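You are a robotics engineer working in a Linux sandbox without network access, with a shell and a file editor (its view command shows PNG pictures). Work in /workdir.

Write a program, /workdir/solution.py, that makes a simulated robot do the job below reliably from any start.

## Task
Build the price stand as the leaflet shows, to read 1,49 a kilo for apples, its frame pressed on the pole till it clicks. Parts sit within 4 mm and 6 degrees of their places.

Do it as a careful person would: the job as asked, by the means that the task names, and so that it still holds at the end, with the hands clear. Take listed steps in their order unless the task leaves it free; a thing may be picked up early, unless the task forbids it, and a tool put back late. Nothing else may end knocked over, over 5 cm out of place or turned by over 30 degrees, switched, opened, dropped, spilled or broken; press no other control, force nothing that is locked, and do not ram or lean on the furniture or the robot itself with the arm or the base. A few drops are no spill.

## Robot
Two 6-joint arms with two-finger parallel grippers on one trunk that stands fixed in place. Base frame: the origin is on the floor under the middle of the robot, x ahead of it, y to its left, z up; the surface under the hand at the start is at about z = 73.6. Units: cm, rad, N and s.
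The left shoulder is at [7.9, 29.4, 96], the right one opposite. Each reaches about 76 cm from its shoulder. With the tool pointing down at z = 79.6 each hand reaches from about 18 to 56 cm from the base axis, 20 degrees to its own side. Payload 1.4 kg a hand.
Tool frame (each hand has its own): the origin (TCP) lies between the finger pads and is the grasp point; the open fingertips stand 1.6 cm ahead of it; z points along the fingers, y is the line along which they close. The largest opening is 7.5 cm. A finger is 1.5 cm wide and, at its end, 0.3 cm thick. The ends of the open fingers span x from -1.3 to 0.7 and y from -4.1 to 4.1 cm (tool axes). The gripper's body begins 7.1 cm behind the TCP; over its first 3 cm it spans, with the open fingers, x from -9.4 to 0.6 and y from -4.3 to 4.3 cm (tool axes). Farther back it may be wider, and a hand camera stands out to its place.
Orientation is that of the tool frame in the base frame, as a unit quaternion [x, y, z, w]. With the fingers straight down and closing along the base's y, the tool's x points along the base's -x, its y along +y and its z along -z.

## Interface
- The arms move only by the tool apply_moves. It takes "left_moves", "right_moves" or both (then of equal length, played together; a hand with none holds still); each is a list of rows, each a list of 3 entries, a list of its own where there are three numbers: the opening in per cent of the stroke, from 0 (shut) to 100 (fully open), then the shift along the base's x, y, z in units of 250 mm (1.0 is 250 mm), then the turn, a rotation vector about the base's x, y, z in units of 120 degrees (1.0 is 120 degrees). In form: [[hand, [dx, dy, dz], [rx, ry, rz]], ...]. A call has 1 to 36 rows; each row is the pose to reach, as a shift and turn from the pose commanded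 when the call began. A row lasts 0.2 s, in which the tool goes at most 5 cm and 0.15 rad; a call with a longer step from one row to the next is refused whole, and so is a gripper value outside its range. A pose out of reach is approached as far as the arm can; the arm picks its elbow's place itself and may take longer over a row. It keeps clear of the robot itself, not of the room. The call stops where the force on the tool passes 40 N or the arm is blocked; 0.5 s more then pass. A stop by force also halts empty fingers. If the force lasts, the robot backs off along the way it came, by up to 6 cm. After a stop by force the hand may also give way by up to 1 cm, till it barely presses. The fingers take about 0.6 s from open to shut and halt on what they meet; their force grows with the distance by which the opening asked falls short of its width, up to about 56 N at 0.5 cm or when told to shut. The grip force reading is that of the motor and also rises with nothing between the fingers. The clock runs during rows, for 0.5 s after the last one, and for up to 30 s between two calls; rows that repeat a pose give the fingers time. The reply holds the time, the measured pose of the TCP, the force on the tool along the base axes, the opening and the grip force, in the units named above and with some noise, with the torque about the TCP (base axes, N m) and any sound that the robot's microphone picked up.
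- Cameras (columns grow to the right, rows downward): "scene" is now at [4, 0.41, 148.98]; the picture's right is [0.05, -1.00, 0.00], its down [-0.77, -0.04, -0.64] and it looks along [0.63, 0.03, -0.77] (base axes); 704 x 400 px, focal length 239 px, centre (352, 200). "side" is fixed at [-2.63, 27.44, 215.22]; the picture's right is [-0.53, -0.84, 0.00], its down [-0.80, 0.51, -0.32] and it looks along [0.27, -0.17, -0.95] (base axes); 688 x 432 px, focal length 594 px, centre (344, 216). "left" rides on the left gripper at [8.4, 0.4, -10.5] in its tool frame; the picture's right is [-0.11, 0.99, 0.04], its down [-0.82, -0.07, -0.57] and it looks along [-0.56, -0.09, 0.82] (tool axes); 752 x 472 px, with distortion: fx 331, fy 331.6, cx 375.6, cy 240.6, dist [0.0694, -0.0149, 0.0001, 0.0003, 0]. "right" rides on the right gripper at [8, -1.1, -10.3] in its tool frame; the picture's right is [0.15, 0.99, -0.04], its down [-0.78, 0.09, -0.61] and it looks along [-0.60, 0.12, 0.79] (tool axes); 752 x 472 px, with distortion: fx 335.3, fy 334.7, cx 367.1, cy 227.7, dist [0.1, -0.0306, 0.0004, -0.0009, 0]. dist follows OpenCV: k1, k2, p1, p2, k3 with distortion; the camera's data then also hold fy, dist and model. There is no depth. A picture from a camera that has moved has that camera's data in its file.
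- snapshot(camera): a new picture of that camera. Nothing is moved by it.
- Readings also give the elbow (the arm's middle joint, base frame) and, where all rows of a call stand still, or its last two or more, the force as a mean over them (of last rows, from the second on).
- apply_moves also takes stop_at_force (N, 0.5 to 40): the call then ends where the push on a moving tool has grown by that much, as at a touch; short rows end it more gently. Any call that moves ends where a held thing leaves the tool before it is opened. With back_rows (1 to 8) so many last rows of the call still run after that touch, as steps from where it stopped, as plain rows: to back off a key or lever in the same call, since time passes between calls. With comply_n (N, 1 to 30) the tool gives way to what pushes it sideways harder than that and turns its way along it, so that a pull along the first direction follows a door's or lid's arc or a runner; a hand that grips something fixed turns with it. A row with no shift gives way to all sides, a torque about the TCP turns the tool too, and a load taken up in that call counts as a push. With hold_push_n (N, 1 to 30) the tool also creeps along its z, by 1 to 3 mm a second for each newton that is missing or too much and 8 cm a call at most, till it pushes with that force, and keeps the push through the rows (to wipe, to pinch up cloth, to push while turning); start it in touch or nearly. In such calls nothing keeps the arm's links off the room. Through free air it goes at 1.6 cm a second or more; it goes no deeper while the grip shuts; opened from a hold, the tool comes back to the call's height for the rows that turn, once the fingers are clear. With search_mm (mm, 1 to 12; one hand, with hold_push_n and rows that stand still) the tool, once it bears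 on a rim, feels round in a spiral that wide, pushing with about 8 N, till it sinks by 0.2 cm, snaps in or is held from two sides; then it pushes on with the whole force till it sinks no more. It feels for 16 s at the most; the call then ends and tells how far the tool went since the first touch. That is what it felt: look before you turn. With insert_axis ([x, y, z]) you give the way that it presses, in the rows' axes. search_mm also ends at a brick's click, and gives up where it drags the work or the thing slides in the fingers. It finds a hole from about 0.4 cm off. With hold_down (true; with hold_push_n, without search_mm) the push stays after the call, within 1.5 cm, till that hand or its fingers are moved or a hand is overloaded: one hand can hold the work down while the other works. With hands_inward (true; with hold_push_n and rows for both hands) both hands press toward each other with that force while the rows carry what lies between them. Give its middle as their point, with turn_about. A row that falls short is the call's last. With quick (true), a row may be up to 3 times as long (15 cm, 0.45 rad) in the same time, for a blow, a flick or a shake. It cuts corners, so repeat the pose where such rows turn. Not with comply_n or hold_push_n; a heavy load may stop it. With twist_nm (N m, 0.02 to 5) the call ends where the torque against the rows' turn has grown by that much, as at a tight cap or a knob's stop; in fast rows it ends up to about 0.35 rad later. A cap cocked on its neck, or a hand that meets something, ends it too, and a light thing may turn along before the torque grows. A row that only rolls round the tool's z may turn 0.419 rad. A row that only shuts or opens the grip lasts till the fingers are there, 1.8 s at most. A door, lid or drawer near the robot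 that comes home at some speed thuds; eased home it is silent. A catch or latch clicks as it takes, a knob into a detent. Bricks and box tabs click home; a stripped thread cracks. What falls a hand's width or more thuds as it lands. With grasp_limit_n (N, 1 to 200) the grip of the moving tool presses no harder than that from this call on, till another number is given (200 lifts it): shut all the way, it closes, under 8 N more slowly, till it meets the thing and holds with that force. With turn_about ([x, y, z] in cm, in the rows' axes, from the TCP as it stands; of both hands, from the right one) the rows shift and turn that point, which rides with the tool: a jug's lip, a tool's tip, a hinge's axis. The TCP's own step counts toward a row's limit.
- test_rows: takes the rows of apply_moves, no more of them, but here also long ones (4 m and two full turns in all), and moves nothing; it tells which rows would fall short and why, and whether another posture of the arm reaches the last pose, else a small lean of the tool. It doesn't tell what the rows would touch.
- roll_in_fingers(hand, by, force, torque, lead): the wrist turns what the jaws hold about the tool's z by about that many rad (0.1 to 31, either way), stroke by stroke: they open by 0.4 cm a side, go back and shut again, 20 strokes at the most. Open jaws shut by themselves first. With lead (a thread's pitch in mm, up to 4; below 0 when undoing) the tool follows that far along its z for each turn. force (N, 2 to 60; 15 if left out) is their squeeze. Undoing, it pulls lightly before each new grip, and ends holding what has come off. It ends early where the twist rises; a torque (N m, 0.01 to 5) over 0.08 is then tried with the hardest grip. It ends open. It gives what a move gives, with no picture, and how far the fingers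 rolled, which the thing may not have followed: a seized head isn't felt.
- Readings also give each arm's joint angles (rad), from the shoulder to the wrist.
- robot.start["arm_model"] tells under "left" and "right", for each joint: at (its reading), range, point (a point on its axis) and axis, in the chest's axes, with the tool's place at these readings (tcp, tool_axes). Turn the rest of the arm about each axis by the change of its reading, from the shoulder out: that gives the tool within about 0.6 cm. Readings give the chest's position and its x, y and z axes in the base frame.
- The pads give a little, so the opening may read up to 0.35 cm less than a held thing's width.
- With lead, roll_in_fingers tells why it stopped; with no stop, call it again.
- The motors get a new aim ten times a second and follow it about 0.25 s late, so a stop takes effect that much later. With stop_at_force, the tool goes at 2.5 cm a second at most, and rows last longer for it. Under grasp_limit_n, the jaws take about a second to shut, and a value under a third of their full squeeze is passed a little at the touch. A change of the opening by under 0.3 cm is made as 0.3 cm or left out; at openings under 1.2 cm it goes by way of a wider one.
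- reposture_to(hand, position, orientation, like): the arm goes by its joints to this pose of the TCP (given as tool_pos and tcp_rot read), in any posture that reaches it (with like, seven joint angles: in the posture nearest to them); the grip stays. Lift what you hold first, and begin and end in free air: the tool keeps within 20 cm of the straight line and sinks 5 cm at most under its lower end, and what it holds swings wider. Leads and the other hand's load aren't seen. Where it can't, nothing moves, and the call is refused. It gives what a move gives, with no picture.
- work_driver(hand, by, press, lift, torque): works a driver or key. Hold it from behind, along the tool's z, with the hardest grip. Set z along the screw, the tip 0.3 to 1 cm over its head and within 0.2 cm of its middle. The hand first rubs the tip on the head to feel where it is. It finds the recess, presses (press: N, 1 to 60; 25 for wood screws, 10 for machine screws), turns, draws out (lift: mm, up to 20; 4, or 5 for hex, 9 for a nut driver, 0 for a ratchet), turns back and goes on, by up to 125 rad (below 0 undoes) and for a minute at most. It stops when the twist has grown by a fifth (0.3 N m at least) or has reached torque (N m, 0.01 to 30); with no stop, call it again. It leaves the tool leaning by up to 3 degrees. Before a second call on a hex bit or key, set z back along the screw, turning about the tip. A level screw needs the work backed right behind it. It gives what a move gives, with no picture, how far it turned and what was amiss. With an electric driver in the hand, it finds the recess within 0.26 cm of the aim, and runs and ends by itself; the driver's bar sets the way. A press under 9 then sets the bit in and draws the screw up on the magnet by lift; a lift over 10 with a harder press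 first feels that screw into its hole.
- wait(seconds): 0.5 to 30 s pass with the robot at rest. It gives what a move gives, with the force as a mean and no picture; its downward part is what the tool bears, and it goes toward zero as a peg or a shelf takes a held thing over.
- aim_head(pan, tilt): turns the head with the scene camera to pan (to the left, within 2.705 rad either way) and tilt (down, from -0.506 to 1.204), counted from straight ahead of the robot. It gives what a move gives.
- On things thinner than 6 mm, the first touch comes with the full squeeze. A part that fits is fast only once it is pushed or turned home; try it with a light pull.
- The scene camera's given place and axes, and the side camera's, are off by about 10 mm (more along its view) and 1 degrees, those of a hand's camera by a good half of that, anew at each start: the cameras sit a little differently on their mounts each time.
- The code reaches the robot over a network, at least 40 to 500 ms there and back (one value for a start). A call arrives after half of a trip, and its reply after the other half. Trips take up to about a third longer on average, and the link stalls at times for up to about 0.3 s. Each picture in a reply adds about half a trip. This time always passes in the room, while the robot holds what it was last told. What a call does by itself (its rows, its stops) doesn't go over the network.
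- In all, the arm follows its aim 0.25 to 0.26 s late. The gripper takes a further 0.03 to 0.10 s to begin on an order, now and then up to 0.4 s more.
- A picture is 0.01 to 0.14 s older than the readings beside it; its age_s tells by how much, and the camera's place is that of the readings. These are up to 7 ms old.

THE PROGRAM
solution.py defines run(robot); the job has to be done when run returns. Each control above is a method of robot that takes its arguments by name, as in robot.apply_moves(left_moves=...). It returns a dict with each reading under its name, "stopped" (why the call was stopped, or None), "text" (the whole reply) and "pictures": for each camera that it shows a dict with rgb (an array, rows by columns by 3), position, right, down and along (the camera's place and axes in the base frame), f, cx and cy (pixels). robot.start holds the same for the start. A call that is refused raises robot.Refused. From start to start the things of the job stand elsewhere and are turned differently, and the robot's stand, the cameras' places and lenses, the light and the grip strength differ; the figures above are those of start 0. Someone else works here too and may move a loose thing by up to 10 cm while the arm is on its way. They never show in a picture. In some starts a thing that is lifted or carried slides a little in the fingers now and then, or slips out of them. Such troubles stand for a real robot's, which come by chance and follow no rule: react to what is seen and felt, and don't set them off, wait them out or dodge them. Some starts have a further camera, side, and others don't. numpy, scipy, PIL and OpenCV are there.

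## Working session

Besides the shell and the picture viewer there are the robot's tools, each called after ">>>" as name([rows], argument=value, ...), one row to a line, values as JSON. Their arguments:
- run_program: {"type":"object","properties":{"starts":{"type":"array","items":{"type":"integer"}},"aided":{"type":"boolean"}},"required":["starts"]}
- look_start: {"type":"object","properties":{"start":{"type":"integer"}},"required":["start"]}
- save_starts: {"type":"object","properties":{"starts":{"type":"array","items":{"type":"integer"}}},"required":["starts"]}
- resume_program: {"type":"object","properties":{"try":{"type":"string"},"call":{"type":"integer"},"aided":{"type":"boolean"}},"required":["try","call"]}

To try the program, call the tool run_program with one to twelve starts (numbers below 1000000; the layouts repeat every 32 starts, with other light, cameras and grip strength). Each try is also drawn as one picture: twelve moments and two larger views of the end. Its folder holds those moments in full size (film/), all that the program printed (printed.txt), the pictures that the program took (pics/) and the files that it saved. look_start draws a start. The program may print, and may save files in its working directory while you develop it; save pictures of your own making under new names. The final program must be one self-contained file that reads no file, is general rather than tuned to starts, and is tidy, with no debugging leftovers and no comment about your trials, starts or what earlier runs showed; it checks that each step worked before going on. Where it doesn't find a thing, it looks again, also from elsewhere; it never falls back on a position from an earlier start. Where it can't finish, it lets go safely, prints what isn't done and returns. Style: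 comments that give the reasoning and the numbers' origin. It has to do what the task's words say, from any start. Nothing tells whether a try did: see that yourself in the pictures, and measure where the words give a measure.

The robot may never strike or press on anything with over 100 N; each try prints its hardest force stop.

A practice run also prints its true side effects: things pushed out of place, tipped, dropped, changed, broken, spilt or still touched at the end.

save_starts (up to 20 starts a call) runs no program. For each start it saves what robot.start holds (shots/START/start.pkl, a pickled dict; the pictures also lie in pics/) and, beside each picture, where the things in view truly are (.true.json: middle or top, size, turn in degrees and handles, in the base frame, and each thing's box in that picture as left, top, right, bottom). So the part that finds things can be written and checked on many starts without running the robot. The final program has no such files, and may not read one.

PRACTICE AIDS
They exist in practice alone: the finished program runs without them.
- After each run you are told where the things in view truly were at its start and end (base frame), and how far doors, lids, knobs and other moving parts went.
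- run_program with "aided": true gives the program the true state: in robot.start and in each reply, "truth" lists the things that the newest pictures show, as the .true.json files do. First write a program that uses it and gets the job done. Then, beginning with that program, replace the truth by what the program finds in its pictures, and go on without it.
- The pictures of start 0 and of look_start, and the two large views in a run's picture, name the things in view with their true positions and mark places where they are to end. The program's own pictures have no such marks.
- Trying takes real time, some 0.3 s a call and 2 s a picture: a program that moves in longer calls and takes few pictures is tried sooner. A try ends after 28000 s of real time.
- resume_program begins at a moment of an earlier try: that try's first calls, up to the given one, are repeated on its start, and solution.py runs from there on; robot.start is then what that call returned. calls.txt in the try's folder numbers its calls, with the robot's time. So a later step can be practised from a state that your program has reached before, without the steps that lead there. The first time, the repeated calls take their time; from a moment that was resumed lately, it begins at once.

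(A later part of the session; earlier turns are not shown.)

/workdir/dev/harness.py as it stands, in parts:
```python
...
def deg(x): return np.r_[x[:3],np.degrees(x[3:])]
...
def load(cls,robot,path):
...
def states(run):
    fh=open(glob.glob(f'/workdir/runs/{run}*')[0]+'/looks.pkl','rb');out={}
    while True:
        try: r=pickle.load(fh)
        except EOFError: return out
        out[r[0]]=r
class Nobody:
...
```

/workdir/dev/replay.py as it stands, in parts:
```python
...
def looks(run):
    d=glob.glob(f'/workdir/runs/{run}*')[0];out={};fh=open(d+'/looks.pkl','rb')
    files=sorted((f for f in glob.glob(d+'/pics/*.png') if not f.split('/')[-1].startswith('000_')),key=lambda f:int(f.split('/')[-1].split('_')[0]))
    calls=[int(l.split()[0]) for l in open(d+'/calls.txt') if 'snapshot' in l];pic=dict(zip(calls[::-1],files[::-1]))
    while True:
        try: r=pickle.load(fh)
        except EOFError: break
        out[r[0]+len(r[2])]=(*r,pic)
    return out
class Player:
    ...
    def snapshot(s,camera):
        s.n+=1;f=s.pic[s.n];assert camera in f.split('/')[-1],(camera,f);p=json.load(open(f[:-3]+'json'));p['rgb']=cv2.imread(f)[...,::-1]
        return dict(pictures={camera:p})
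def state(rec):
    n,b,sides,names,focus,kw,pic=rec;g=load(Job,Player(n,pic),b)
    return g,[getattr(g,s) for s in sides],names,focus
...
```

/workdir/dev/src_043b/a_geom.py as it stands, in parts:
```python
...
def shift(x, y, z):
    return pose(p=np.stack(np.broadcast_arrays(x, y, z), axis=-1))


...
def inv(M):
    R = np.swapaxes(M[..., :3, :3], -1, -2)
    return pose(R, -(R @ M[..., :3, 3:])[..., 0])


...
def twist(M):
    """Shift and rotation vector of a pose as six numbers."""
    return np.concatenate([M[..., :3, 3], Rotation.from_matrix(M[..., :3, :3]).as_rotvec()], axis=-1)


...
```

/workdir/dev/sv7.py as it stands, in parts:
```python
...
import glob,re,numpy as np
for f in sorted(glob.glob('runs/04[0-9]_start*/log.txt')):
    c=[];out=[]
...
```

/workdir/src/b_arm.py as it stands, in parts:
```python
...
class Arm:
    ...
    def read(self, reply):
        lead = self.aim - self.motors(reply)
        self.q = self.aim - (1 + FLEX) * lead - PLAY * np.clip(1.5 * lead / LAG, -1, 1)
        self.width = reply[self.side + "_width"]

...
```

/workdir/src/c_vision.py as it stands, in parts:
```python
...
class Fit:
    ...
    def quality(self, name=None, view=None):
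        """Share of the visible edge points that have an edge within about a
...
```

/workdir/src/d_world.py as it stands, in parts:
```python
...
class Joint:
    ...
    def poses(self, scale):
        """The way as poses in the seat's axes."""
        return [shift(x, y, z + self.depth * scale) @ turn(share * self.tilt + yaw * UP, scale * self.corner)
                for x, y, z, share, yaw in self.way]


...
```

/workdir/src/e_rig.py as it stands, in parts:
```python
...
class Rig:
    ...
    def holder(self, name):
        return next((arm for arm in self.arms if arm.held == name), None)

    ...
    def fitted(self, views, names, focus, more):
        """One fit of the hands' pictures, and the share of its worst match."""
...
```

View /workdir/pics/m1.png

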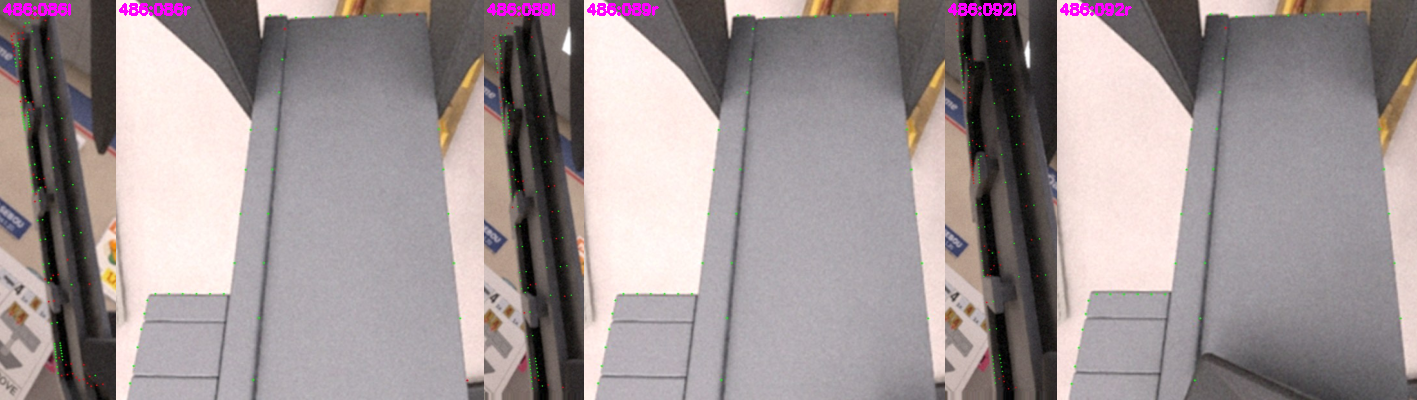

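View /workdir/pics/m.png

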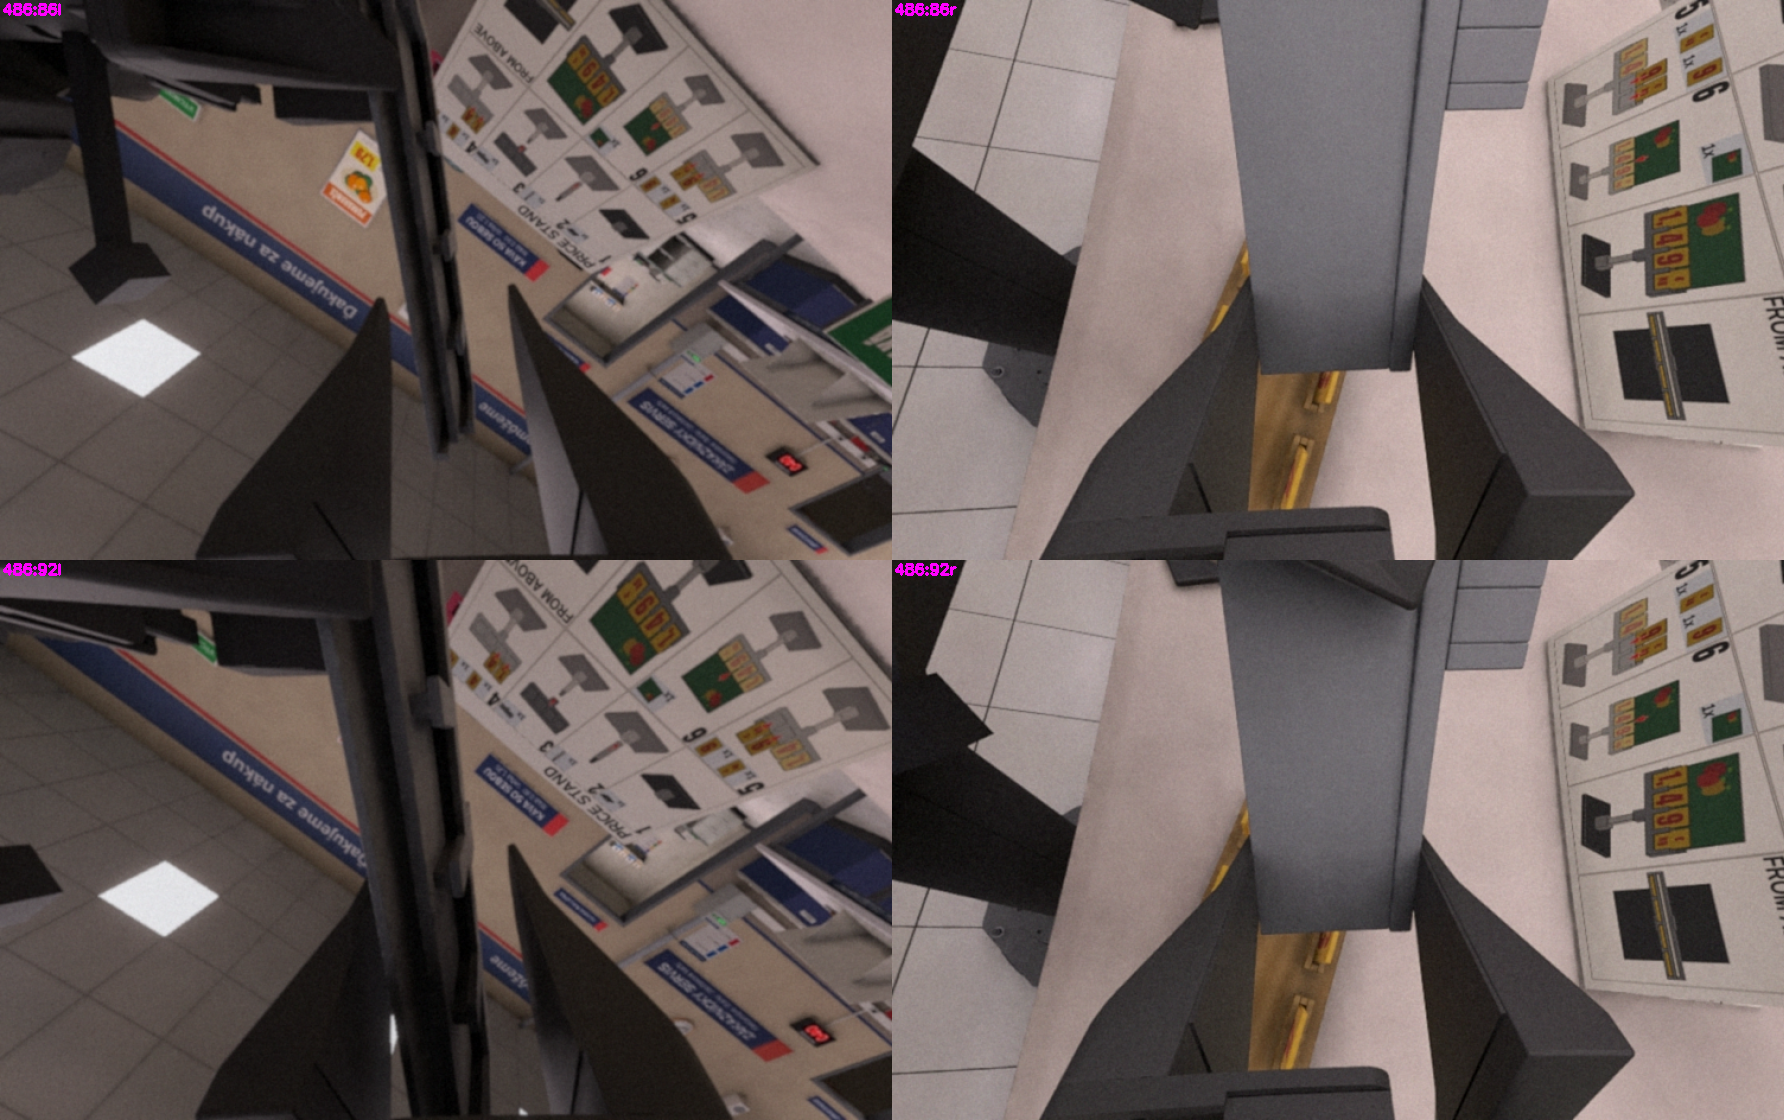

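```bash
cd /workdir && cat > /tmp/t.py <<'E'
exec(open('/workdir/dev/replay.py').read())
L=looks('051_start486')
for n in (107,118):
    rec=L[n];g,arms,names,focus=state(rec)
    views={a.side:a.snapshot() for a in arms};a=arms[0];ih=a.in_hand
    for dx in (-3,-1.5,0,1.5,3):
      for dz in (-3,-1.5,0,1.5):
        a.in_hand=shift(dx,0,dz)@ih
        t=time.time();s,fit=g.fitted(views,names,focus,0.4)
        new=inv(fit.poses[a.side]@inv(a.mount))@fit.poses['frame']
        print(n,dx,dz,round(s,2),[round(fit.quality('frame',v)[0],2) for v in views],deg(twist(new@inv(ih))),inv(new)[:3,3],'%.1f'%(time.time()-t))
E
python3 /tmp/t.py
```

```text
107 -3 -3 0.35 [np.float64(0.38), np.float64(0.32)] [-2.98 -0.06 -2.25 -0.32  3.51  0.77] [ 3.56 -0.04  4.23] 2.3
107 -3 -1.5 0.34 [np.float64(0.39), np.float64(0.28)] [-3.06 -0.07 -1.86 -0.99  6.05  0.59] [ 3.48 -0.03  4.47] 2.2
107 -3 0 0.25 [np.float64(0.39), np.float64(0.17)] [-2.9  -0.02 -0.15 -0.57 -1.1  -0.41] [ 2.78 -0.06  6.44] 2.2
107 -3 1.5 0.22 [np.float64(0.32), np.float64(0.14)] [-3.08  0.    1.58 -0.17 -3.86 -0.35] [ 2.17 -0.03  8.21] 2.3
107 -1.5 -3 0.35 [np.float64(0.43), np.float64(0.29)] [-1.94 -0.05 -2.84 -0.    2.41  0.26] [ 2.78 -0.07  3.41] 1.9
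107 -1.5 -1.5 0.34 [np.float64(0.38), np.float64(0.29)] [-1.35 -0.   -1.82 -0.25  2.83  0.32] [1.89 0.   4.17] 2.0
107 -1.5 0 0.32 [np.float64(0.44), np.float64(0.22)] [-1.12  0.03 -0.07 -0.8   3.06  0.09] [1.13 0.03 5.76] 2.2
107 -1.5 1.5 0.24 [np.float64(0.35), np.float64(0.15)] [-1.39 -0.04  1.16 -1.16  2.56  0.42] [ 0.99 -0.05  7.02] 2.3
107 0 -3 0.36 [np.float64(0.53), np.float64(0.22)] [-0.09  0.03 -2.86  0.28  0.27  0.56] [1.14 0.01 2.84] 2.3
107 0 -1.5 0.38 [np.float64(0.52), np.float64(0.27)] [-0.04  0.03 -1.48 -0.13  3.03  0.24] [0.54 0.04 4.09] 2.3
107 0 0 0.45 [np.float64(0.53), np.float64(0.6)] [ 0.12  0.05  0.03 -0.65  1.51 -0.08] [-0.08  0.06  5.46] 2.2
107 0 1.5 0.23 [np.float64(0.37), np.float64(0.13)] [ 0.05 -0.05  1.34 -1.4  -1.09  0.28] [-0.52 -0.07  6.7 ] 2.4
107 1.5 -3 0.3 [np.float64(0.37), np.float64(0.22)] [ 1.63 -0.08 -2.99 -0.48  0.87  0.96] [-0.46 -0.07  2.11] 2.1
107 1.5 -1.5 0.63 [np.float64(0.57), np.float64(0.67)] [ 1.7  -0.17 -0.94 -3.26  2.23 -0.66] [-1.27 -0.07  4.04] 2.3
107 1.5 0 0.51 [np.float64(0.36), np.float64(0.57)] [ 1.53 -0.08 -0.68 -1.65  1.83  0.14] [-1.18 -0.04  4.33] 2.3
107 1.5 1.5 0.42 [np.float64(0.44), np.float64(0.62)] [ 1.53 -0.03  1.32 -1.61  0.75 -0.38] [-1.86 -0.03  6.18] 2.6
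107 3 -3 0.29 [np.float64(0.38), np.float64(0.19)] [ 3.13 -0.07 -3.17 -0.63  0.3   0.48] [-1.76 -0.04  1.4 ] 2.3
107 3 -1.5 0.36 [np.float64(0.47), np.float64(0.28)] [ 2.74 -0.04 -1.46 -0.33  3.54  0.45] [-2.14 -0.03  3.26] 2.5
107 3 0 0.35 [np.float64(0.44), np.float64(0.29)] [ 3.18 -0.02 -0.32 -0.23  2.62  0.37] [-2.88 -0.    4.17] 2.6
107 3 1.5 0.27 [np.float64(0.47), np.float64(0.15)] [ 2.9  -0.    1.27 -0.32  2.1   0.31] [-3.12  0.02  5.74] 2.7
118 -3 -3 0.35 [np.float64(0.46), np.float64(0.27)] [-2.9  -0.08 -2.9  -0.76  4.66  0.63] [ 3.64 -0.03  3.52] 2.8
118 -3 -1.5 0.24 [np.float64(0.37), np.float64(0.15)] [-3.06 -0.01 -1.56  0.36 -1.7   0.82] [ 3.46 -0.01  5.23] 2.5
118 -3 0 0.25 [np.float64(0.43), np.float64(0.14)] [-2.94 -0.01 -0.19 -0.44 -0.59 -0.21] [ 2.85 -0.04  6.39] 2.4
118 -3 1.5 0.21 [np.float64(0.3), np.float64(0.14)] [-3.    0.02  1.62 -0.19  3.83 -1.08] [ 2.42 -0.06  7.92] 2.4
118 -1.5 -3 0.38 [np.float64(0.48), np.float64(0.29)] [-1.62 -0.04 -2.58 -0.99  4.22  0.26] [ 2.34 -0.01  3.48] 2.3
118 -1.5 -1.5 0.33 [np.float64(0.37), np.float64(0.28)] [-1.45 -0.02 -1.75 -0.53  2.16  0.32] [ 1.98 -0.01  4.29] 2.2
118 -1.5 0 0.28 [np.float64(0.47), np.float64(0.15)] [-1.61  0.02  0.1  -1.11  0.94 -0.02] [1.51 0.01 6.13] 2.4
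118 -1.5 1.5 0.25 [np.float64(0.4), np.float64(0.14)] [-0.96 -0.05  0.97 -1.15  4.53  0.45] [ 0.68 -0.06  6.68] 2.4
118 0 -3 0.39 [np.float64(0.6), np.float64(0.24)] [ 0.19  0.02 -2.51 -0.33  0.47  0.15] [0.75 0.03 3.06] 2.4
118 0 -1.5 0.38 [np.float64(0.55), np.float64(0.25)] [-0.04  0.03 -1.44 -0.31  1.78  0.15] [0.55 0.04 4.13] 2.4
118 0 0 0.43 [np.float64(0.37), np.float64(0.44)] [ 0.27 -0.07 -0.93 -0.74  3.87  0.52] [ 0.06 -0.05  4.51] 2.4
118 0 1.5 0.47 [np.float64(0.47), np.float64(0.59)] [ 0.5  -0.04  1.23 -1.3   3.02  0.01] [-0.82 -0.05  6.49] 2.4
118 1.5 -3 0.29 [np.float64(0.38), np.float64(0.2)] [ 1.58 -0.03 -3.02 -0.2  -0.69  0.6 ] [-0.31 -0.02  2.09] 2.0
118 1.5 -1.5 0.57 [np.float64(0.5), np.float64(0.62)] [ 1.61 -0.08 -1.32 -1.93  2.45 -0.31] [-1.07 -0.01  3.71] 2.3
118 1.5 0 0.41 [np.float64(0.4), np.float64(0.61)] [ 1.37 -0.04 -0.   -1.34  3.01 -0.02] [-1.26 -0.01  5.05] 2.3
118 1.5 1.5 0.42 [np.float64(0.42), np.float64(0.61)] [ 1.48 -0.02  1.34 -1.33  4.   -0.15] [-1.77 -0.02  6.32] 2.6
118 3 -3 0.27 [np.float64(0.36), np.float64(0.18)] [ 3.05 -0.08 -3.12 -0.32 -0.89  0.64] [-1.62 -0.07  1.45] 2.3
118 3 -1.5 0.45 [np.float64(0.4), np.float64(0.46)] [ 1.94  0.09 -1.21  0.29  1.96  1.66] [-1.4   0.05  3.7 ] 2.2
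118 3 0 0.47 [np.float64(0.47), np.float64(0.57)] [ 2.92 -0.03 -0.14 -1.27  2.13 -0.08] [-2.68  0.01  4.4 ] 2.3
118 3 1.5 0.5 [np.float64(0.55), np.float64(0.62)] [ 2.85 -0.    1.42 -1.16  1.86 -0.1 ] [-3.12  0.02  5.88] 2.4
```

```bash
cd /workdir && cat src/c_vision.py
```

```text
# ------------------------------------------------------------- edge fitting

class Shape:
    """A rigid thing made of boxes (x0, x1, y0, y1, z0, z1, rounding), with
    points along the edges that the boxes really form together."""

    def __init__(self, boxes, scale=1.0, step=0.4):
        boxes = np.array(boxes, float) * scale
        self.lo, self.hi = boxes[:, 0:6:2], boxes[:, 1:6:2]
        eye, found = np.eye(3), []
        for k, (lo, hi) in enumerate(zip(self.lo, self.hi)):
            for a in range(3):
                b, c = (a + 1) % 3, (a + 2) % 3
                length = hi[a] - lo[a]
                # Long edges are sampled thinly, so that short ones count too.
                n = int(np.ceil(min(length / step, 2.2 * np.sqrt(length / step))))
                for sb, sc in ((-1, -1), (-1, 1), (1, -1), (1, 1)):
                    u = np.tile((1 + sb * eye[b] + sc * eye[c]) / 2, (n, 1))
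                    u[:, a] = (np.arange(n) + 0.5) / n
                    found.append(np.c_[np.full(n, k), u,
                                       np.tile(np.r_[eye[a], sb * eye[b], sc * eye[c]], (n, 1))])
        found = np.vstack(found)
        k, u = found[:, 0].astype(int), found[:, 1:4]
        points = self.lo[k] + u * (self.hi[k] - self.lo[k])
        n1, n2 = found[:, 7:10], found[:, 10:13]
        # An outer edge has solid in one of the four quadrants round it only.
        keep = ~np.any([self.holds(points + 0.02 * (i * n1 + j * n2))
                        for i, j in ((1, 1), (1, -1), (-1, 1))], axis=0)
        self.box, self.u = k[keep], u[keep]
        self.points, self.tangents = points[keep], found[keep, 4:7]
        self.n1, self.n2, self.round = n1[keep], n2[keep], boxes[k[keep], 6]
        self.middle = (self.lo.min(0) + self.hi.max(0)) / 2

    def holds(self, points):
        p = points[:, None]
        return np.any(np.all((p > self.lo) & (p < self.hi), axis=2), axis=1)

    def hides(self, eye, points, margin=0.0):
        """Which of the points lie behind the boxes, seen from the eye."""
        ray = points - eye
        ray = np.where(np.abs(ray) < 1e-9, 1e-9, ray)[:, None]
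        a, b = (self.lo - margin - eye) / ray, (self.hi + margin - eye) / ray
        enter, leave = np.minimum(a, b).max(2), np.maximum(a, b).min(2)
        return np.any((enter < leave) & (enter < 1) & (leave > 0), axis=1)

    def edges(self, eye):
        """Visible edge points, their tangents, weights and numbers. An outline
        lies where the line of sight grazes the rounding; a crease between two
        visible faces is fainter and counts less."""
        sight = eye - self.points
        sight /= norm(sight, axis=1)[:, None]
        f1, f2 = np.sum(sight * self.n1, 1), np.sum(sight * self.n2, 1)
        outline = (f1 > 0) != (f2 > 0)
        both = self.n1 + self.n2
        out = np.abs(f2)[:, None] * self.n1 + np.abs(f1)[:, None] * self.n2
        out = np.where(outline[:, None], out, both)
        out /= np.maximum(norm(out, axis=1), 1e-9)[:, None]
        points = self.points + self.round[:, None] * (out - both)
        i = np.flatnonzero(outline | (np.minimum(f1, f2) > 0.12))
        i = i[~self.hides(eye, self.points[i] + 0.01 * both[i])]
        weight = np.where(outline[i], 1.0, np.where(self.round[i] > 0.1, 0.1, 0.5))
        return points[i], self.tangents[i], weight, i


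class Outline:
    """Polylines in space that are always in plain view."""

    def __init__(self, lines, step=0.15):
        parts = []
        for line in lines:
            for a, b in zip(line, line[1:]):
                n = int(np.clip(norm(b - a) / step, 2, 14))
                t = (np.arange(n)[:, None] + 1) / (n + 1)
                parts.append(np.c_[a + t * (b - a), np.tile(unit(b - a), (n, 1))])
        self.points, self.tangents = np.hsplit(np.vstack(parts), 2)
        self.middle = self.points.mean(0)

    def hides(self, eye, points, margin=0.0):
        return np.zeros(len(points), bool)

    def edges(self, eye):
        return self.points, self.tangents, np.ones(len(self.points)), np.arange(len(self.points))


class Solid:
    """The convex hull of some corners; it only hides things."""

    def __init__(self, corners):
        self.planes = ConvexHull(corners).equations

    def hides(self, eye, points, margin=0.0):
        outside, closing = self.planes @ np.r_[eye, 1] - margin, (eye - points) @ self.planes[:, :3].T
        t = outside / np.where(np.abs(closing) < 1e-9, 1e-9, closing)
        return np.where(closing > -1e-9, t, 0).max(1).clip(0) < np.where(closing > -1e-9, 1, t).min(1).clip(None, 1)


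class Balls:
    """Balls (x, y, z, radius); they only hide things."""

    def __init__(self, balls):
        self.balls = np.asarray(balls, float)

    def hides(self, eye, points, margin=0.0):
        ray, to = points - eye, self.balls[:, :3] - eye
        t = np.clip(ray @ to.T / np.sum(ray ** 2, axis=1)[:, None], 0, 1)
        return np.any(norm(t[..., None] * ray[:, None] - to, axis=2) < self.balls[:, 3] + margin, axis=1)


class View:
    """A picture freed of distortion, with its gradients."""

    def __init__(self, picture):
        self.focal = vec(picture["f"], picture.get("fy", picture["f"]))
        self.centre = vec(picture["cx"], picture["cy"])
        self.rgb = np.ascontiguousarray(picture["rgb"])
        self.height, self.width = self.rgb.shape[:2]
        self.free = np.zeros((self.height, self.width), np.uint8)
        self.free[3:-3, 3:-3] = 1
        if "dist" in picture:
            K = np.eye(3)
            K[[0, 1], [0, 1]], K[:2, 2] = self.focal, self.centre
            maps = cv2.initUndistortRectifyMap(K, np.asarray(picture["dist"], float), None, K,
                                               (self.width, self.height), cv2.CV_32FC1)
            self.rgb = cv2.remap(self.rgb, *maps, cv2.INTER_CUBIC, borderMode=cv2.BORDER_REPLICATE)
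            self.free = cv2.remap(self.free, *maps, cv2.INTER_NEAREST)
        # Gradients are taken relative to the local brightness, so that edges on
        # dark parts count, whatever the exposure.
        image = cv2.GaussianBlur(self.rgb.astype(np.float32), (0, 0), 0.6)
        level = cv2.GaussianBlur(image.mean(2), (0, 0), 5)[..., None] + 0.25 * image.mean()
        self.gx = cv2.Sobel(image, cv2.CV_32F, 1, 0) / (8 * level)
        self.gy = cv2.Sobel(image, cv2.CV_32F, 0, 1) / (8 * level)
        self.maps = {}

    def project(self, points):
        """Pixels of points given in the camera's axes."""
        return points[..., :2] / np.maximum(points[..., 2:], 0.5) * self.focal + self.centre

    def rays(self, pixels):
        flat = (np.asarray(pixels, float) - self.centre) / self.focal
        return np.concatenate([flat, np.ones_like(flat[..., :1])], axis=-1)

    def usable(self, pixels):
        x = np.clip(np.round(pixels[..., 0]), 0, self.width - 1).astype(int)
        y = np.clip(np.round(pixels[..., 1]), 0, self.height - 1).astype(int)
        return self.free[y, x] > 0

    def sample(self, image, pixels):
        pixels = pixels.astype(np.float32)
        return cv2.remap(image, pixels[..., 0], pixels[..., 1], cv2.INTER_LINEAR)

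    def profile(self, pixels, normals, reach):
        """Edge strength along each normal, in half pixels out to the reach."""
        steps = np.arange(-2 * reach - 1, 2 * reach + 2) / 2
        along = np.c_[-normals[:, 1], normals[:, 0]]
        line = pixels[:, None] + steps[None, :, None] * normals[:, None]
        gx, gy = (sum(self.sample(g, line + k * along[:, None]) for k in (-1.5, 0, 1.5)) / 3
                  for g in (self.gx, self.gy))
        nx, ny = normals[:, 0, None, None], normals[:, 1, None, None]
        across, askew = norm(gx * nx + gy * ny, axis=2), norm(gy * nx - gx * ny, axis=2)
        return steps, np.maximum(across - askew, 0) * self.usable(line)

    def edge_maps(self, spread):
        """For 12 directions, how well an edge within `spread` px matches."""
        if spread not in self.maps:
            gx, gy = (cv2.GaussianBlur(g, (0, 0), 0.8) for g in (self.gx, self.gy))
            xx, xy, yy = (gx * gx).sum(2), (gx * gy).sum(2), (gy * gy).sum(2)
            size, angle = np.sqrt(xx + yy), np.arctan2(2 * xy, xx - yy) / 2
            good = size ** 2 / (size ** 2 + (2 * EDGE) ** 2) * self.free
            maps = []
            for k in range(12):
                m = good * np.exp(-(wrap(angle - k * np.pi / 12, np.pi) / 0.25) ** 2)
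                m = cv2.dilate(m.astype(np.float32), np.ones((spread | 1, spread | 1), np.uint8))
                m = cv2.GaussianBlur(m, (0, 0), spread / 2)
                maps.append(np.where(self.free > 0, m, 0.2).astype(np.float32))
            self.maps[spread] = np.stack(maps)
        return self.maps[spread]

    def support(self, poses, points, tangents):
        """How well each edge point matches, at each pose in the camera's axes."""
        pixels = self.project(apply(poses, points))
        step = self.project(apply(poses, points + 0.05 * tangents)) - pixels
        k = np.round(np.arctan2(step[..., 0], -step[..., 1]) * 12 / np.pi).astype(int) % 12
        x, y = np.moveaxis(np.clip(pixels + 0.5, 0, [self.width - 1, self.height - 1]).astype(int), -1, 0)
        return self.edge_maps(3)[k, y, x]


EDGE = 0.025    # relative gradient of a faint but real edge; grain stays under half of it


class Fit:
    """Least squares over the poses of cameras and things. Edges seen in the
    pictures and soft ties between poses (what the readings say) pull on them."""

    def __init__(self):
        self.poses = {"base": np.eye(4)}
        self.views, self.bodies, self.ties, self.blocks = {}, {}, [], []
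        self.found = {}

    def add_view(self, name, view, M):
        self.views[name], self.poses[name] = view, M

    def add_body(self, name, shape, M, on=None, views=None):
        """A thing to look for. With `on` it rides rigidly on that other pose."""
        self.bodies[name] = (shape, on or name, inv(self.poses[on]) @ M if on else np.eye(4), views)
        if not on:
            self.poses[name] = M

    def add_block(self, shape, M, margin, on="base", views=None):
        """A thing that only hides others."""
        self.blocks.append((shape, on, inv(self.poses[on]) @ M, margin, views))

    def tie(self, a, b, sigma, relative=None, at=None):
        """Holds b near its pose relative to a: sigma is three lengths and three
        angles, in b's axes or in those of the pose `at` that rides on b."""
        relative = inv(self.poses[a]) @ self.poses[b] if relative is None else relative
        weight = np.diag(1 / np.asarray(sigma, float))
        self.ties.append((a, b, inv(relative), weight if at is None else weight @ adjoint(inv(at))))

    def place(self, name):
        if name in self.bodies:
            return self.poses[self.bodies[name][1]] @ self.bodies[name][2]
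        return self.poses[name]

    def visible(self, v, name, M=None):
        """Edge points of a body in a view: in its carrier's and the camera's
        axes, pixels, normals, weights and numbers."""
        view, camera = self.views[v], self.poses[v]
        shape, _, offset, _ = self.bodies[name]
        M = self.place(name) if M is None else M
        points, tangents, weight, index = shape.edges(apply(inv(M), camera[:3, 3]))
        seen = inv(camera) @ M
        local = apply(seen, points)
        pixels = view.project(local)
        step = view.project(local + 0.05 * tangents @ seen[:3, :3].T) - pixels
        length = norm(step, axis=1)
        # An edge that points almost at the camera has no direction in the picture.
        keep = view.usable(pixels) & (local[:, 2] > 2) & (length * local[:, 2] > 0.0125 * view.focal[0])
        others = [(b[0], self.place(n), 0.04) for n, b in self.bodies.items()
                  if n != name and (b[3] is None or v in b[3])]
        others += [(b[0], self.poses[b[1]] @ b[2], b[3]) for b in self.blocks if b[4] is None or v in b[4]]
        for other, at, margin in others:
            i = np.flatnonzero(keep)
            into = inv(at)
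            keep[i] = ~other.hides(apply(into, camera[:3, 3]), apply(into @ M, points[i]), margin)
        normals = np.c_[-step[:, 1], step[:, 0]] / np.maximum(length, 1e-9)[:, None]
        return [x[keep] for x in (apply(offset, points), local, pixels, normals, weight, index)]

    def rate(self, name, poses):
        """How well a body's edges match at each of many poses that show it from
        much the same side as its present one."""
        shape, _, offset, views = self.bodies[name]
        hits, total = np.zeros(len(poses)), 8
        for v in views or self.views:
            points, _, _, _, weight, index = self.visible(v, name)
            every = len(points) // 120 + 1
            points, weight, index = apply(inv(offset), points[::every]), weight[::every], index[::every]
            hits += self.views[v].support(inv(self.poses[v]) @ poses, points, shape.tangents[index]) @ weight
            total += weight.sum()
        return hits / total

    def match(self, reach):
        """Pairs each visible edge point with the likeliest edge on its normal."""
        self.found = {}
        for v, view in self.views.items():
            for name, (_, _, _, views) in self.bodies.items():
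                if views is not None and v not in views:
                    continue
                points, local, pixels, normals, weight, index = self.visible(v, name)
                if not len(points):
                    continue
                steps, s = view.profile(pixels, normals, reach)
                peak = (s[:, 1:-1] >= s[:, :-2]) & (s[:, 1:-1] > s[:, 2:]) & (s[:, 1:-1] > 0.4 * EDGE)
                good = s[:, 1:-1] / (s[:, 1:-1] + 2 * EDGE)
                k = np.argmax(peak * good * np.exp(-(steps[1:-1] / reach) ** 2), axis=1)
                i = np.arange(len(k))
                a, b, c = s[i, k], s[i, k + 1], s[i, k + 2]
                offset = steps[k + 1] + np.clip((a - c) / np.minimum(a - 2 * b + c, -1e-9), -1, 1) / 4
                strength = peak[i, k] * b ** 2 / (b ** 2 + EDGE ** 2)
                self.found[v, name] = dict(points=points, normals=normals, weight=weight, index=index,
                                           target=pixels + offset[:, None] * normals,
                                           strength=strength, miss=-offset, near=np.maximum(13 / local[:, 2], 1))

    def solve(self, reaches=(6, 4, 3, 2, 2)):
        names = [n for n in self.poses if n != "base"]
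        slot = {n: slice(6 * i, 6 * i + 6) for i, n in enumerate(names)}
        for reach in reaches:
            self.match(reach)
            for soft in (reach / 2, reach / 3, reach / 4):
                H, g = 1e-6 * np.eye(6 * len(names)), np.zeros(6 * len(names))
                for residual, jacobians in self.terms(soft):
                    jacobians = [(slot[n], J) for n, J in jacobians if n in slot]
                    for i, Ji in jacobians:
                        g[i] += Ji.T @ residual
                        for j, Jj in jacobians:
                            H[i, j] += Ji.T @ Jj
                step = -np.linalg.solve(H, g)
                for n in names:
                    self.poses[n] = self.poses[n] @ untwist(step[slot[n]])
        return self

    def terms(self, soft):
        for a, b, back, weight in self.ties:
            relative = inv(self.poses[a]) @ self.poses[b]
            yield weight @ twist(back @ relative), [(b, weight), (a, -weight @ adjoint(inv(relative)))]
        for (v, name), m in self.found.items():
            view, carrier = self.views[v], self.bodies[name][1]
            seen = inv(self.poses[v]) @ self.poses[carrier]
            local = apply(seen, m["points"])
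            m["miss"] = np.sum((view.project(local) - m["target"]) * m["normals"], axis=1)
            # Neighbouring points err alike, so each counts as if 1 px uncertain.
            w = np.sqrt(m["weight"] * m["strength"]) / (1 + (m["miss"] / (1.5 * soft)) ** 2)
            z = np.maximum(local[:, 2:], 0.5)
            d = m["normals"] * view.focal / z
            d = np.c_[d, -np.sum(d * local[:, :2], axis=1) / z[:, 0]] * w[:, None]
            e = d @ seen[:3, :3]
            yield w * m["miss"], [(v, -np.c_[d, np.cross(local, d)]),
                                  (carrier, np.c_[e, np.cross(m["points"], e)])]

    def quality(self, name=None, view=None):
        """Share of the visible edge points that have an edge within about a
        pixel or, from close by, 0.4 mm; and their weighted number."""
        ms = [m for (v, n), m in self.found.items() if name in (None, n) and view in (None, v)]
        total = sum(m["weight"].sum() for m in ms)
        hits = sum(np.sum(m["weight"] * m["strength"] * np.exp(-(m["miss"] / m["near"]) ** 2)) for m in ms)
        return hits / max(total, 8), total


def search(fit, v, names, doubt, rng, best):
    """Coarse search for the camera's true pose. It is swung at random round what
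    it sees, each such try is slid across the picture, and the slide becomes a turn."""
    view, camera, hits = fit.views[v], fit.poses[v], []
    seen = [fit.visible(v, n) for n in names]
    local, normals, weight = (np.concatenate([s[k] for s in seen]) for k in (1, 3, 4))
    if len(local) < 8:
        return []
    every, reach = len(local) // 150 + 1, int(10 + 40 * doubt)
    local, normals, weight = local[::every], normals[::every], weight[::every]
    k = np.round(np.arctan2(normals[:, 1], normals[:, 0]) * 12 / np.pi).astype(int) % 12
    maps, slides, middle = view.edge_maps(5), np.arange(-reach, reach + 1, 2), local.mean(0)
    for size in np.linspace(0, 1.3, int(20 + 80 * doubt)) ** 0.5:
        x = size * doubt * rng.normal(size=4)
        change = shift(*0.7 * x[3] * unit(middle)) @ turn(0.04 * x[:3], middle)
        pixels = view.project(apply(inv(change), local))
        # A turn of the camera moves the picture's rim farther than its middle.
        gain = 1 + view.rays(pixels)[:, :2] ** 2
        x = np.clip(pixels[:, :1] + gain[:, :1] * slides + 0.5, 0, view.width - 1).astype(int)
        y = np.clip(pixels[:, 1:] + gain[:, 1:] * slides + 0.5, 0, view.height - 1).astype(int)
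        score = np.tensordot(weight / weight.sum(), maps[k[:, None, None], y[:, :, None], x[:, None, :]], 1)
        score -= 0.05 * (slides[:, None] ** 2 + slides ** 2) / reach ** 2
        i, j = np.unravel_index(score.argmax(), score.shape)
        hits.append((score[i, j], camera @ change @ turn([slides[i] / view.focal[1], -slides[j] / view.focal[0], 0])))
    return [M for _, M in sorted(hits, key=lambda hit: -hit[0])[:best]]


def best_of(fit, starts, reaches=(6, 4, 3, 2), names=(None,), view=None):
    """Solves the fit from several sets of first guesses and keeps the best: each
    named thing counts alike, with the matches that it has beyond chance."""
    origin, results = dict(fit.poses), []
    for guess in starts:
        fit.poses = {**origin, **guess}
        fit.solve(reaches)
        strain = sum(r @ r for (r, _), _ in zip(fit.terms(1), fit.ties))
        results.append(([fit.quality(n, view) for n in names], strain, fit.poses))
    qualities, strains, poses = zip(*results)
    share, count = np.transpose(qualities)
    matches = (share - 0.3) * count / (count.max(1, keepdims=True) + 8)
    fit.poses = poses[np.argmax(matches.mean(0) - 0.003 * np.array(strains))]
    return fit.solve((2, 2))
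```

```bash
cd /workdir && grep -H "look\[" runs/04[1-9]*/log.txt runs/05[01]*/log.txt 2>/dev/null | grep -E "S\[([^],]*,){6,}" | sed -E 's/runs\///; s/\/log.txt//; s/ doubt\[[^]]*\] [0-9.]+s//; s/ d[lr]\[.*//' | awk '{k=$1; c[k]++; if(c[k]<=3) print}' | cut -c1-220; cat > /tmp/t2.py <<'E'
exec(open('/workdir/dev/replay.py').read())
rows=[]
for d in sorted(glob.glob('/workdir/runs/04[4-9]_*')+glob.glob('/workdir/runs/051_*')):
    if not os.path.exists(d+'/looks.pkl'): continue
    try: S=states(d.split('/')[-1])
    except Exception as e: continue
    ks=sorted(S);seen={}
    for a,b in zip(ks,ks[1:]):
        r=S[a]
        if len(r[2])==2 and r[3] in(['frame'],['card']): seen[r[3][0]]=True
        if len(r[2])==2 and 'foot' in r[3] and r[4] and r[4][0] in seen and seen[r[4][0]]:
            n=r[4][0];seen[n]=False
            try:
                g0=load(Job,Nobody(),r[1]);g1=load(Job,Nobody(),S[ks[min(ks.index(b)+1,len(ks)-1)]][1])
            except Exception as e: continue
            A,B=g0.holder(n),g1.holder(n)
            if A and B: print(d.split('/')[-1],a,n,'planned->believed',(inv(A.in_hand)-A.grasp)[[0,2],3],'->after',(inv(B.in_hand)-A.grasp)[[0,2],3],'w %.2f'%(A.width/g0.world.scale))
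E
python3 /tmp/t2.py
```

```text
046_start416: look[110] r+l S[0.6, 0.6, 0.45, 0.46, 0.04, 0.12, 0.04, 0.13] foot:0.74/0.96 pole:0.60/0.00 frame:0.61/0.73
046_start416: look[113] r+l S[0.59, 0.6, 0.23, 0.46, 0.07, 0.12, 0.05, 0.12] foot:0.76/0.95 pole:0.60/0.00 frame:0.59/0.75
046_start417: look[148] r+l S[0.59, 0.6, 0.45, 0.45, 0.12, 0.14, 0.09, 0.07] foot:0.92/0.98 pole:0.60/0.00 frame:0.80/0.82
046_start418: look[94] r+l S[0.51, 0.5, 0.37, 0.36, 0.07, 0.36, 0.04, 0.07] foot:0.88/0.98 pole:0.51/0.00 frame:0.81/0.62
046_start418: look[97] r+l S[0.47, 0.47, 0.33, 0.33, 0.14, 0.07, 0.04, 0.13] foot:0.88/0.97 pole:0.47/0.00 frame:0.80/0.67
046_start418: look[107] r+l S[0.6, 0.6, 0.46, 0.46, 0.11, 0.07, 0.03, 0.08] foot:0.87/0.96 pole:0.60/0.00 frame:0.82/0.68
046_start419: look[105] r+l S[0.54, 0.54, 0.39, 0.4, 0.4, 0.25, -0.02, 0.16] foot:0.88/0.97 pole:0.54/0.00 frame:0.74/0.78
046_start420: look[145] r+l S[0.62, 0.61, 0.35, 0.43, 0.1, 0.14, 0.06, 0.02] foot:0.88/0.99 pole:0.79/0.00 frame:0.56/0.87 one:0.85/0.83
046_start420: look[225] r+l S[0.61, 0.61, 0.35, 0.48, 0.17, 0.28, 0.17, 0.01] foot:0.86/0.96 pole:0.75/0.00 frame:0.60/0.66 nine:0.80/0.81 one:0.81/0.00 four:0.74/0.00 kilo:0.59/0.89
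046_start421: look[78] r+l S[0.59, 0.59, 0.39, 0.45, 0.07, 0.08, 0.01, 0.08] foot:0.92/0.95 pole:0.59/0.00 frame:0.58/0.73
046_start424: look[106] r+l S[0.55, 0.54, 0.41, 0.4, 0.09, 0.27, 0.05, 0.03] foot:0.85/0.97 pole:0.55/0.00 frame:0.75/0.64
046_start424: look[109] r+l S[0.48, 0.48, 0.34, 0.34, 0.07, 0.1, 0.03, 0.04] foot:0.84/0.98 pole:0.48/0.00 frame:0.71/0.65
046_start424: look[146] r+l S[0.53, 0.53, 0.38, 0.4, 0.13, 0.1, 0.05, 0.16] foot:0.86/0.95 pole:0.54/0.18 frame:0.78/0.69
046_start425: look[71] l+r S[0.6, 0.6, 0.44, 0.41, 0.3, 0.19, 0.19, 0.15] foot:0.58/0.90 pole:0.70/0.73
046_start425: look[121] r+l S[0.58, 0.58, 0.4, 0.44, 0.18, 0.11, 0.19, 0.1] foot:0.83/0.90 pole:0.58/0.00 frame:0.74/0.71
046_start426: look[182] r+l S[0.57, 0.57, 0.43, 0.43, 0.03, 0.16, 0.08, 0.1] foot:0.84/0.92 pole:0.57/0.00 frame:0.79/0.70
046_start426: look[185] r+l S[0.61, 0.61, 0.47, 0.47, 0.01, 0.16, 0.06, 0.13] foot:0.85/0.94 pole:0.61/0.00 frame:0.75/0.71
046_start426: look[367] r+l S[0.62, 0.62, 0.48, 0.48, 0.13, 0.08, 0.1, 0.07] foot:0.85/0.00 pole:0.63/0.00 frame:0.63/0.00 nine:0.53/0.00 one:0.51/0.00 kilo:0.51/0.91 four:0.64/0.00 card:0.88/0.80
046_start431: look[100] r+l S[0.53, 0.53, 0.4, 0.39, 0.05, 0.14, 0.06, 0.13] foot:0.87/0.98 pole:0.53/0.00 frame:0.68/0.72
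046_start431: look[103] r+l S[0.51, 0.51, 0.37, 0.37, -0.0, 0.08, -0.03, 0.09] foot:0.87/0.98 pole:0.51/0.00 frame:0.69/0.76
046_start431: look[113] r+l S[0.55, 0.55, 0.41, 0.41, -0.01, 0.12, -0.04, 0.07] foot:0.84/0.98 pole:0.55/0.00 frame:0.65/0.77
046_start433: look[116] r+l S[0.55, 0.54, 0.41, 0.41, 0.12, 0.1, 0.05, 0.11] foot:0.84/0.98 pole:0.55/0.00 frame:0.77/0.83
046_start433: look[119] r+l S[0.5, 0.5, 0.36, 0.36, 0.11, 0.11, 0.07, 0.1] foot:0.84/0.98 pole:0.50/0.00 frame:0.75/0.79
046_start433: look[130] r+l S[0.54, 0.54, 0.4, 0.41, 0.11, 0.12, 0.1, 0.13] foot:0.84/0.99 pole:0.54/0.00 frame:0.77/0.76
046_start436: look[56] l+r S[0.6, 0.61, 0.4, 0.32, 0.2, 0.22, 0.29, 0.14] foot:0.89/0.95 pole:0.64/0.54
049_start469: look[115] r+l S[0.58, 0.58, 0.44, 0.29, 0.04, 0.02, 0.03, 0.03] foot:0.88/0.94 pole:0.56/0.00 frame:0.57/0.69
049_start469: look[122] r+l S[0.59, 0.59, 0.41, 0.42, 0.07, 0.02, -0.01, 0.04] foot:0.87/0.95 pole:0.62/0.00 frame:0.57/0.61
049_start469: look[125] r+l S[0.61, 0.61, 0.31, 0.45, 0.05, 0.02, -0.01, 0.02] foot:0.87/0.96 pole:0.61/0.00 frame:0.58/0.69
051_start486: look[107] l+r S[0.32, 0.45, 0.13, 0.07, 0.08, 0.05, 0.04, 0.08] foot:0.90/0.29 pole:0.71/0.16 frame:0.60/0.52
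051_start486: look[118] l+r S[0.31, 0.45, 0.21, 0.2, 0.09, 0.05, 0.05, 0.11] foot:0.86/0.78 pole:0.69/0.00 frame:0.46/0.40
051_start486: look[129] l+r S[0.47, 0.47, 0.24, 0.07, 0.06, 0.05, 0.03, 0.05] foot:0.90/0.44 pole:0.68/0.00 frame:0.58/0.48
044_start390 97 frame planned->believed [-0.09  0.01] ->after [-0.1   0.01] w 1.98
044_start391 124 frame planned->believed [-0.04 -0.04] ->after [-0.16  0.34] w 1.93
044_start394 95 frame planned->believed [-0.4  -0.07] ->after [-0.41 -0.04] w 1.92
044_start394 302 card planned->believed [0.06 0.11] ->after [-0.71  0.8 ] w 0.31
044_start396 110 frame planned->believed [-0.09 -0.01] ->after [-0.04 -0.04] w 1.94
044_start399 95 frame planned->believed [-0.15 -0.  ] ->after [-0.17  0.06] w 1.92
044_start399 327 card planned->believed [ 0.07 -0.02] ->after [0.1  0.15] w 0.29
044_start400 99 frame planned->believed [-0.06 -0.03] ->after [-0.13 -0.04] w 1.99
044_start401 94 frame planned->believed [-0.13 -0.01] ->after [-0.14 -0.  ] w 1.93
044_start401 283 card planned->believed [ 0.11 -0.05] ->after [ 0.04 -0.  ] w 0.32
044_start403 103 frame planned->believed [-0.21 -0.12] ->after [-0.25 -0.18] w 1.92
044_start404 116 frame planned->believed [ 0.11 -0.08] ->after [0.32 0.24] w 1.93
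044_start404 293 card planned->believed [ 0.01 -0.01] ->after [-0.1   0.29] w 0.32
044_start409 93 frame planned->believed [-0.18  0.03] ->after [-0.19  0.03] w 1.93
044_start409 324 card planned->believed [ 0.1  -0.12] ->after [ 0.1  -0.14] w 0.31
044_start411 89 frame planned->believed [ 0.21 -0.05] ->after [0.2  0.01] w 1.92
046_start416 108 frame planned->believed [ 0.02 -0.06] ->after [ 0.02 -0.07] w 1.95
046_start417 143 frame planned->believed [0.04 0.05] ->after [0.04 0.02] w 1.93
046_start418 92 frame planned->believed [0.09 0.03] ->after [ 0.1  -0.02] w 1.99
046_start419 90 frame planned->believed [-0.14  0.13] ->after [-0.08  0.06] w 1.94
046_start420 100 frame planned->believed [ 0.06 -0.07] ->after [ 0.03 -0.1 ] w 1.92
046_start421 73 frame planned->believed [-0.07  0.02] ->after [-0.09 -0.01] w 2.00
046_start424 104 frame planned->believed [-0.13 -0.3 ] ->after [-0.13 -0.34] w 2.05
046_start425 108 frame planned->believed [-0.11 -0.02] ->after [0.04 0.59] w 1.89
046_start426 180 frame planned->believed [-0.24  0.17] ->after [-0.21  0.21] w 1.93
046_start426 365 card planned->believed [ 0.01 -0.06] ->after [0.09 0.06] w 0.33
046_start431 98 frame planned->believed [-0.16 -0.  ] ->after [-0.01 -0.18] w 1.92
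046_start431 284 card planned->believed [-0.02 -0.22] ->after [0.14 0.56] w 0.30
046_start433 114 frame planned->believed [-0.07 -0.06] ->after [-0.06 -0.07] w 1.94
046_start436 116 frame planned->believed [-0.02  0.1 ] ->after [-0.04  0.14] w 1.94
046_start436 299 card planned->believed [-0.12 -0.06] ->after [-0.12  0.07] w 0.34
047_start433 398 card planned->believed [ 0.3  -0.29] ->after [ 0.3  -0.27] w 0.31
049_start459 107 frame planned->believed [-0.12  0.09] ->after [-0.   0.4] w 1.94
049_start461 106 frame planned->believed [-0.01  0.08] ->after [0.01 0.07] w 1.94
049_start466 103 frame planned->believed [-0.01  0.01] ->after [-0.02 -0.04] w 1.97
049_start469 110 frame planned->believed [0.33 0.02] ->after [ 0.28 -0.01] w 1.91
049_start470 107 frame planned->believed [-0.11  0.12] ->after [-0.12  0.14] w 1.94
049_start471 99 frame planned->believed [-0.    0.02] ->after [-0.04  0.01] w 1.94
049_start471 398 card planned->believed [0.47 0.28] ->after [0.55 0.29] w 0.30
049_start472 101 frame planned->believed [0.06 0.01] ->after [-0.   -0.03] w 1.93
049_start474 147 frame planned->believed [0.33 0.12] ->after [0.35 0.87] w 1.93
049_start476 100 frame planned->believed [-0.22  0.05] ->after [-0.21  0.04] w 1.95
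049_start477 108 frame planned->believed [0.08 0.06] ->after [0.07 0.1 ] w 1.93
049_start479 121 frame planned->believed [0.14 0.08] ->after [0.28 0.56] w 1.92
051_start486 105 frame planned->believed [ 0.04 -0.  ] ->after [ 0.04 -0.  ] w 2.16
051_start488 105 frame planned->believed [-0.33 -0.49] ->after [-0.39 -0.61] w 2.09
051_start490 100 frame planned->believed [-0.24 -0.07] ->after [-0.28 -0.02] w 1.92
051_start490 307 card planned->believed [ 0.02 -0.06] ->after [-0.01  0.1 ] w 0.32
051_start494 101 frame planned->believed [ 0.1  -0.12] ->after [0.1  0.53] w 1.96
051_start497 84 frame planned->believed [-0.04 -0.02] ->after [-0.05 -0.08] w 1.94
051_start497 310 card planned->believed [ 0.13 -0.12] ->after [ 0.18 -0.49] w 0.32
051_start499 127 frame planned->believed [-0.01 -0.  ] ->after [ 0.02 -0.  ] w 1.92
051_start500 105 frame planned->believed [-0.44  0.51] ->after [-0.44  0.56] w 1.95
051_start500 309 card planned->believed [ 0.12 -0.02] ->after [ 0.31 -1.25] w 0.34
051_start503 84 frame planned->believed [ 0.1  -0.13] ->after [0.17 0.32] w 1.90
051_start505 147 frame planned->believed [0.1  0.02] ->after [ 0.12 -0.03] w 1.90
051_start505 349 card planned->believed [ 0.13 -0.11] ->after [ 0.08 -0.01] w 0.31
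051_start510 227 frame planned->believed [ 0.01 -0.04] ->after [ 0.11 -0.17] w 1.94
051_start510 431 card planned->believed [ 0.06 -0.09] ->after [0.07 0.11] w 0.32
051_start511 128 frame planned->believed [ 0.01 -0.01] ->after [ 0.02 -0.01] w 1.93
```

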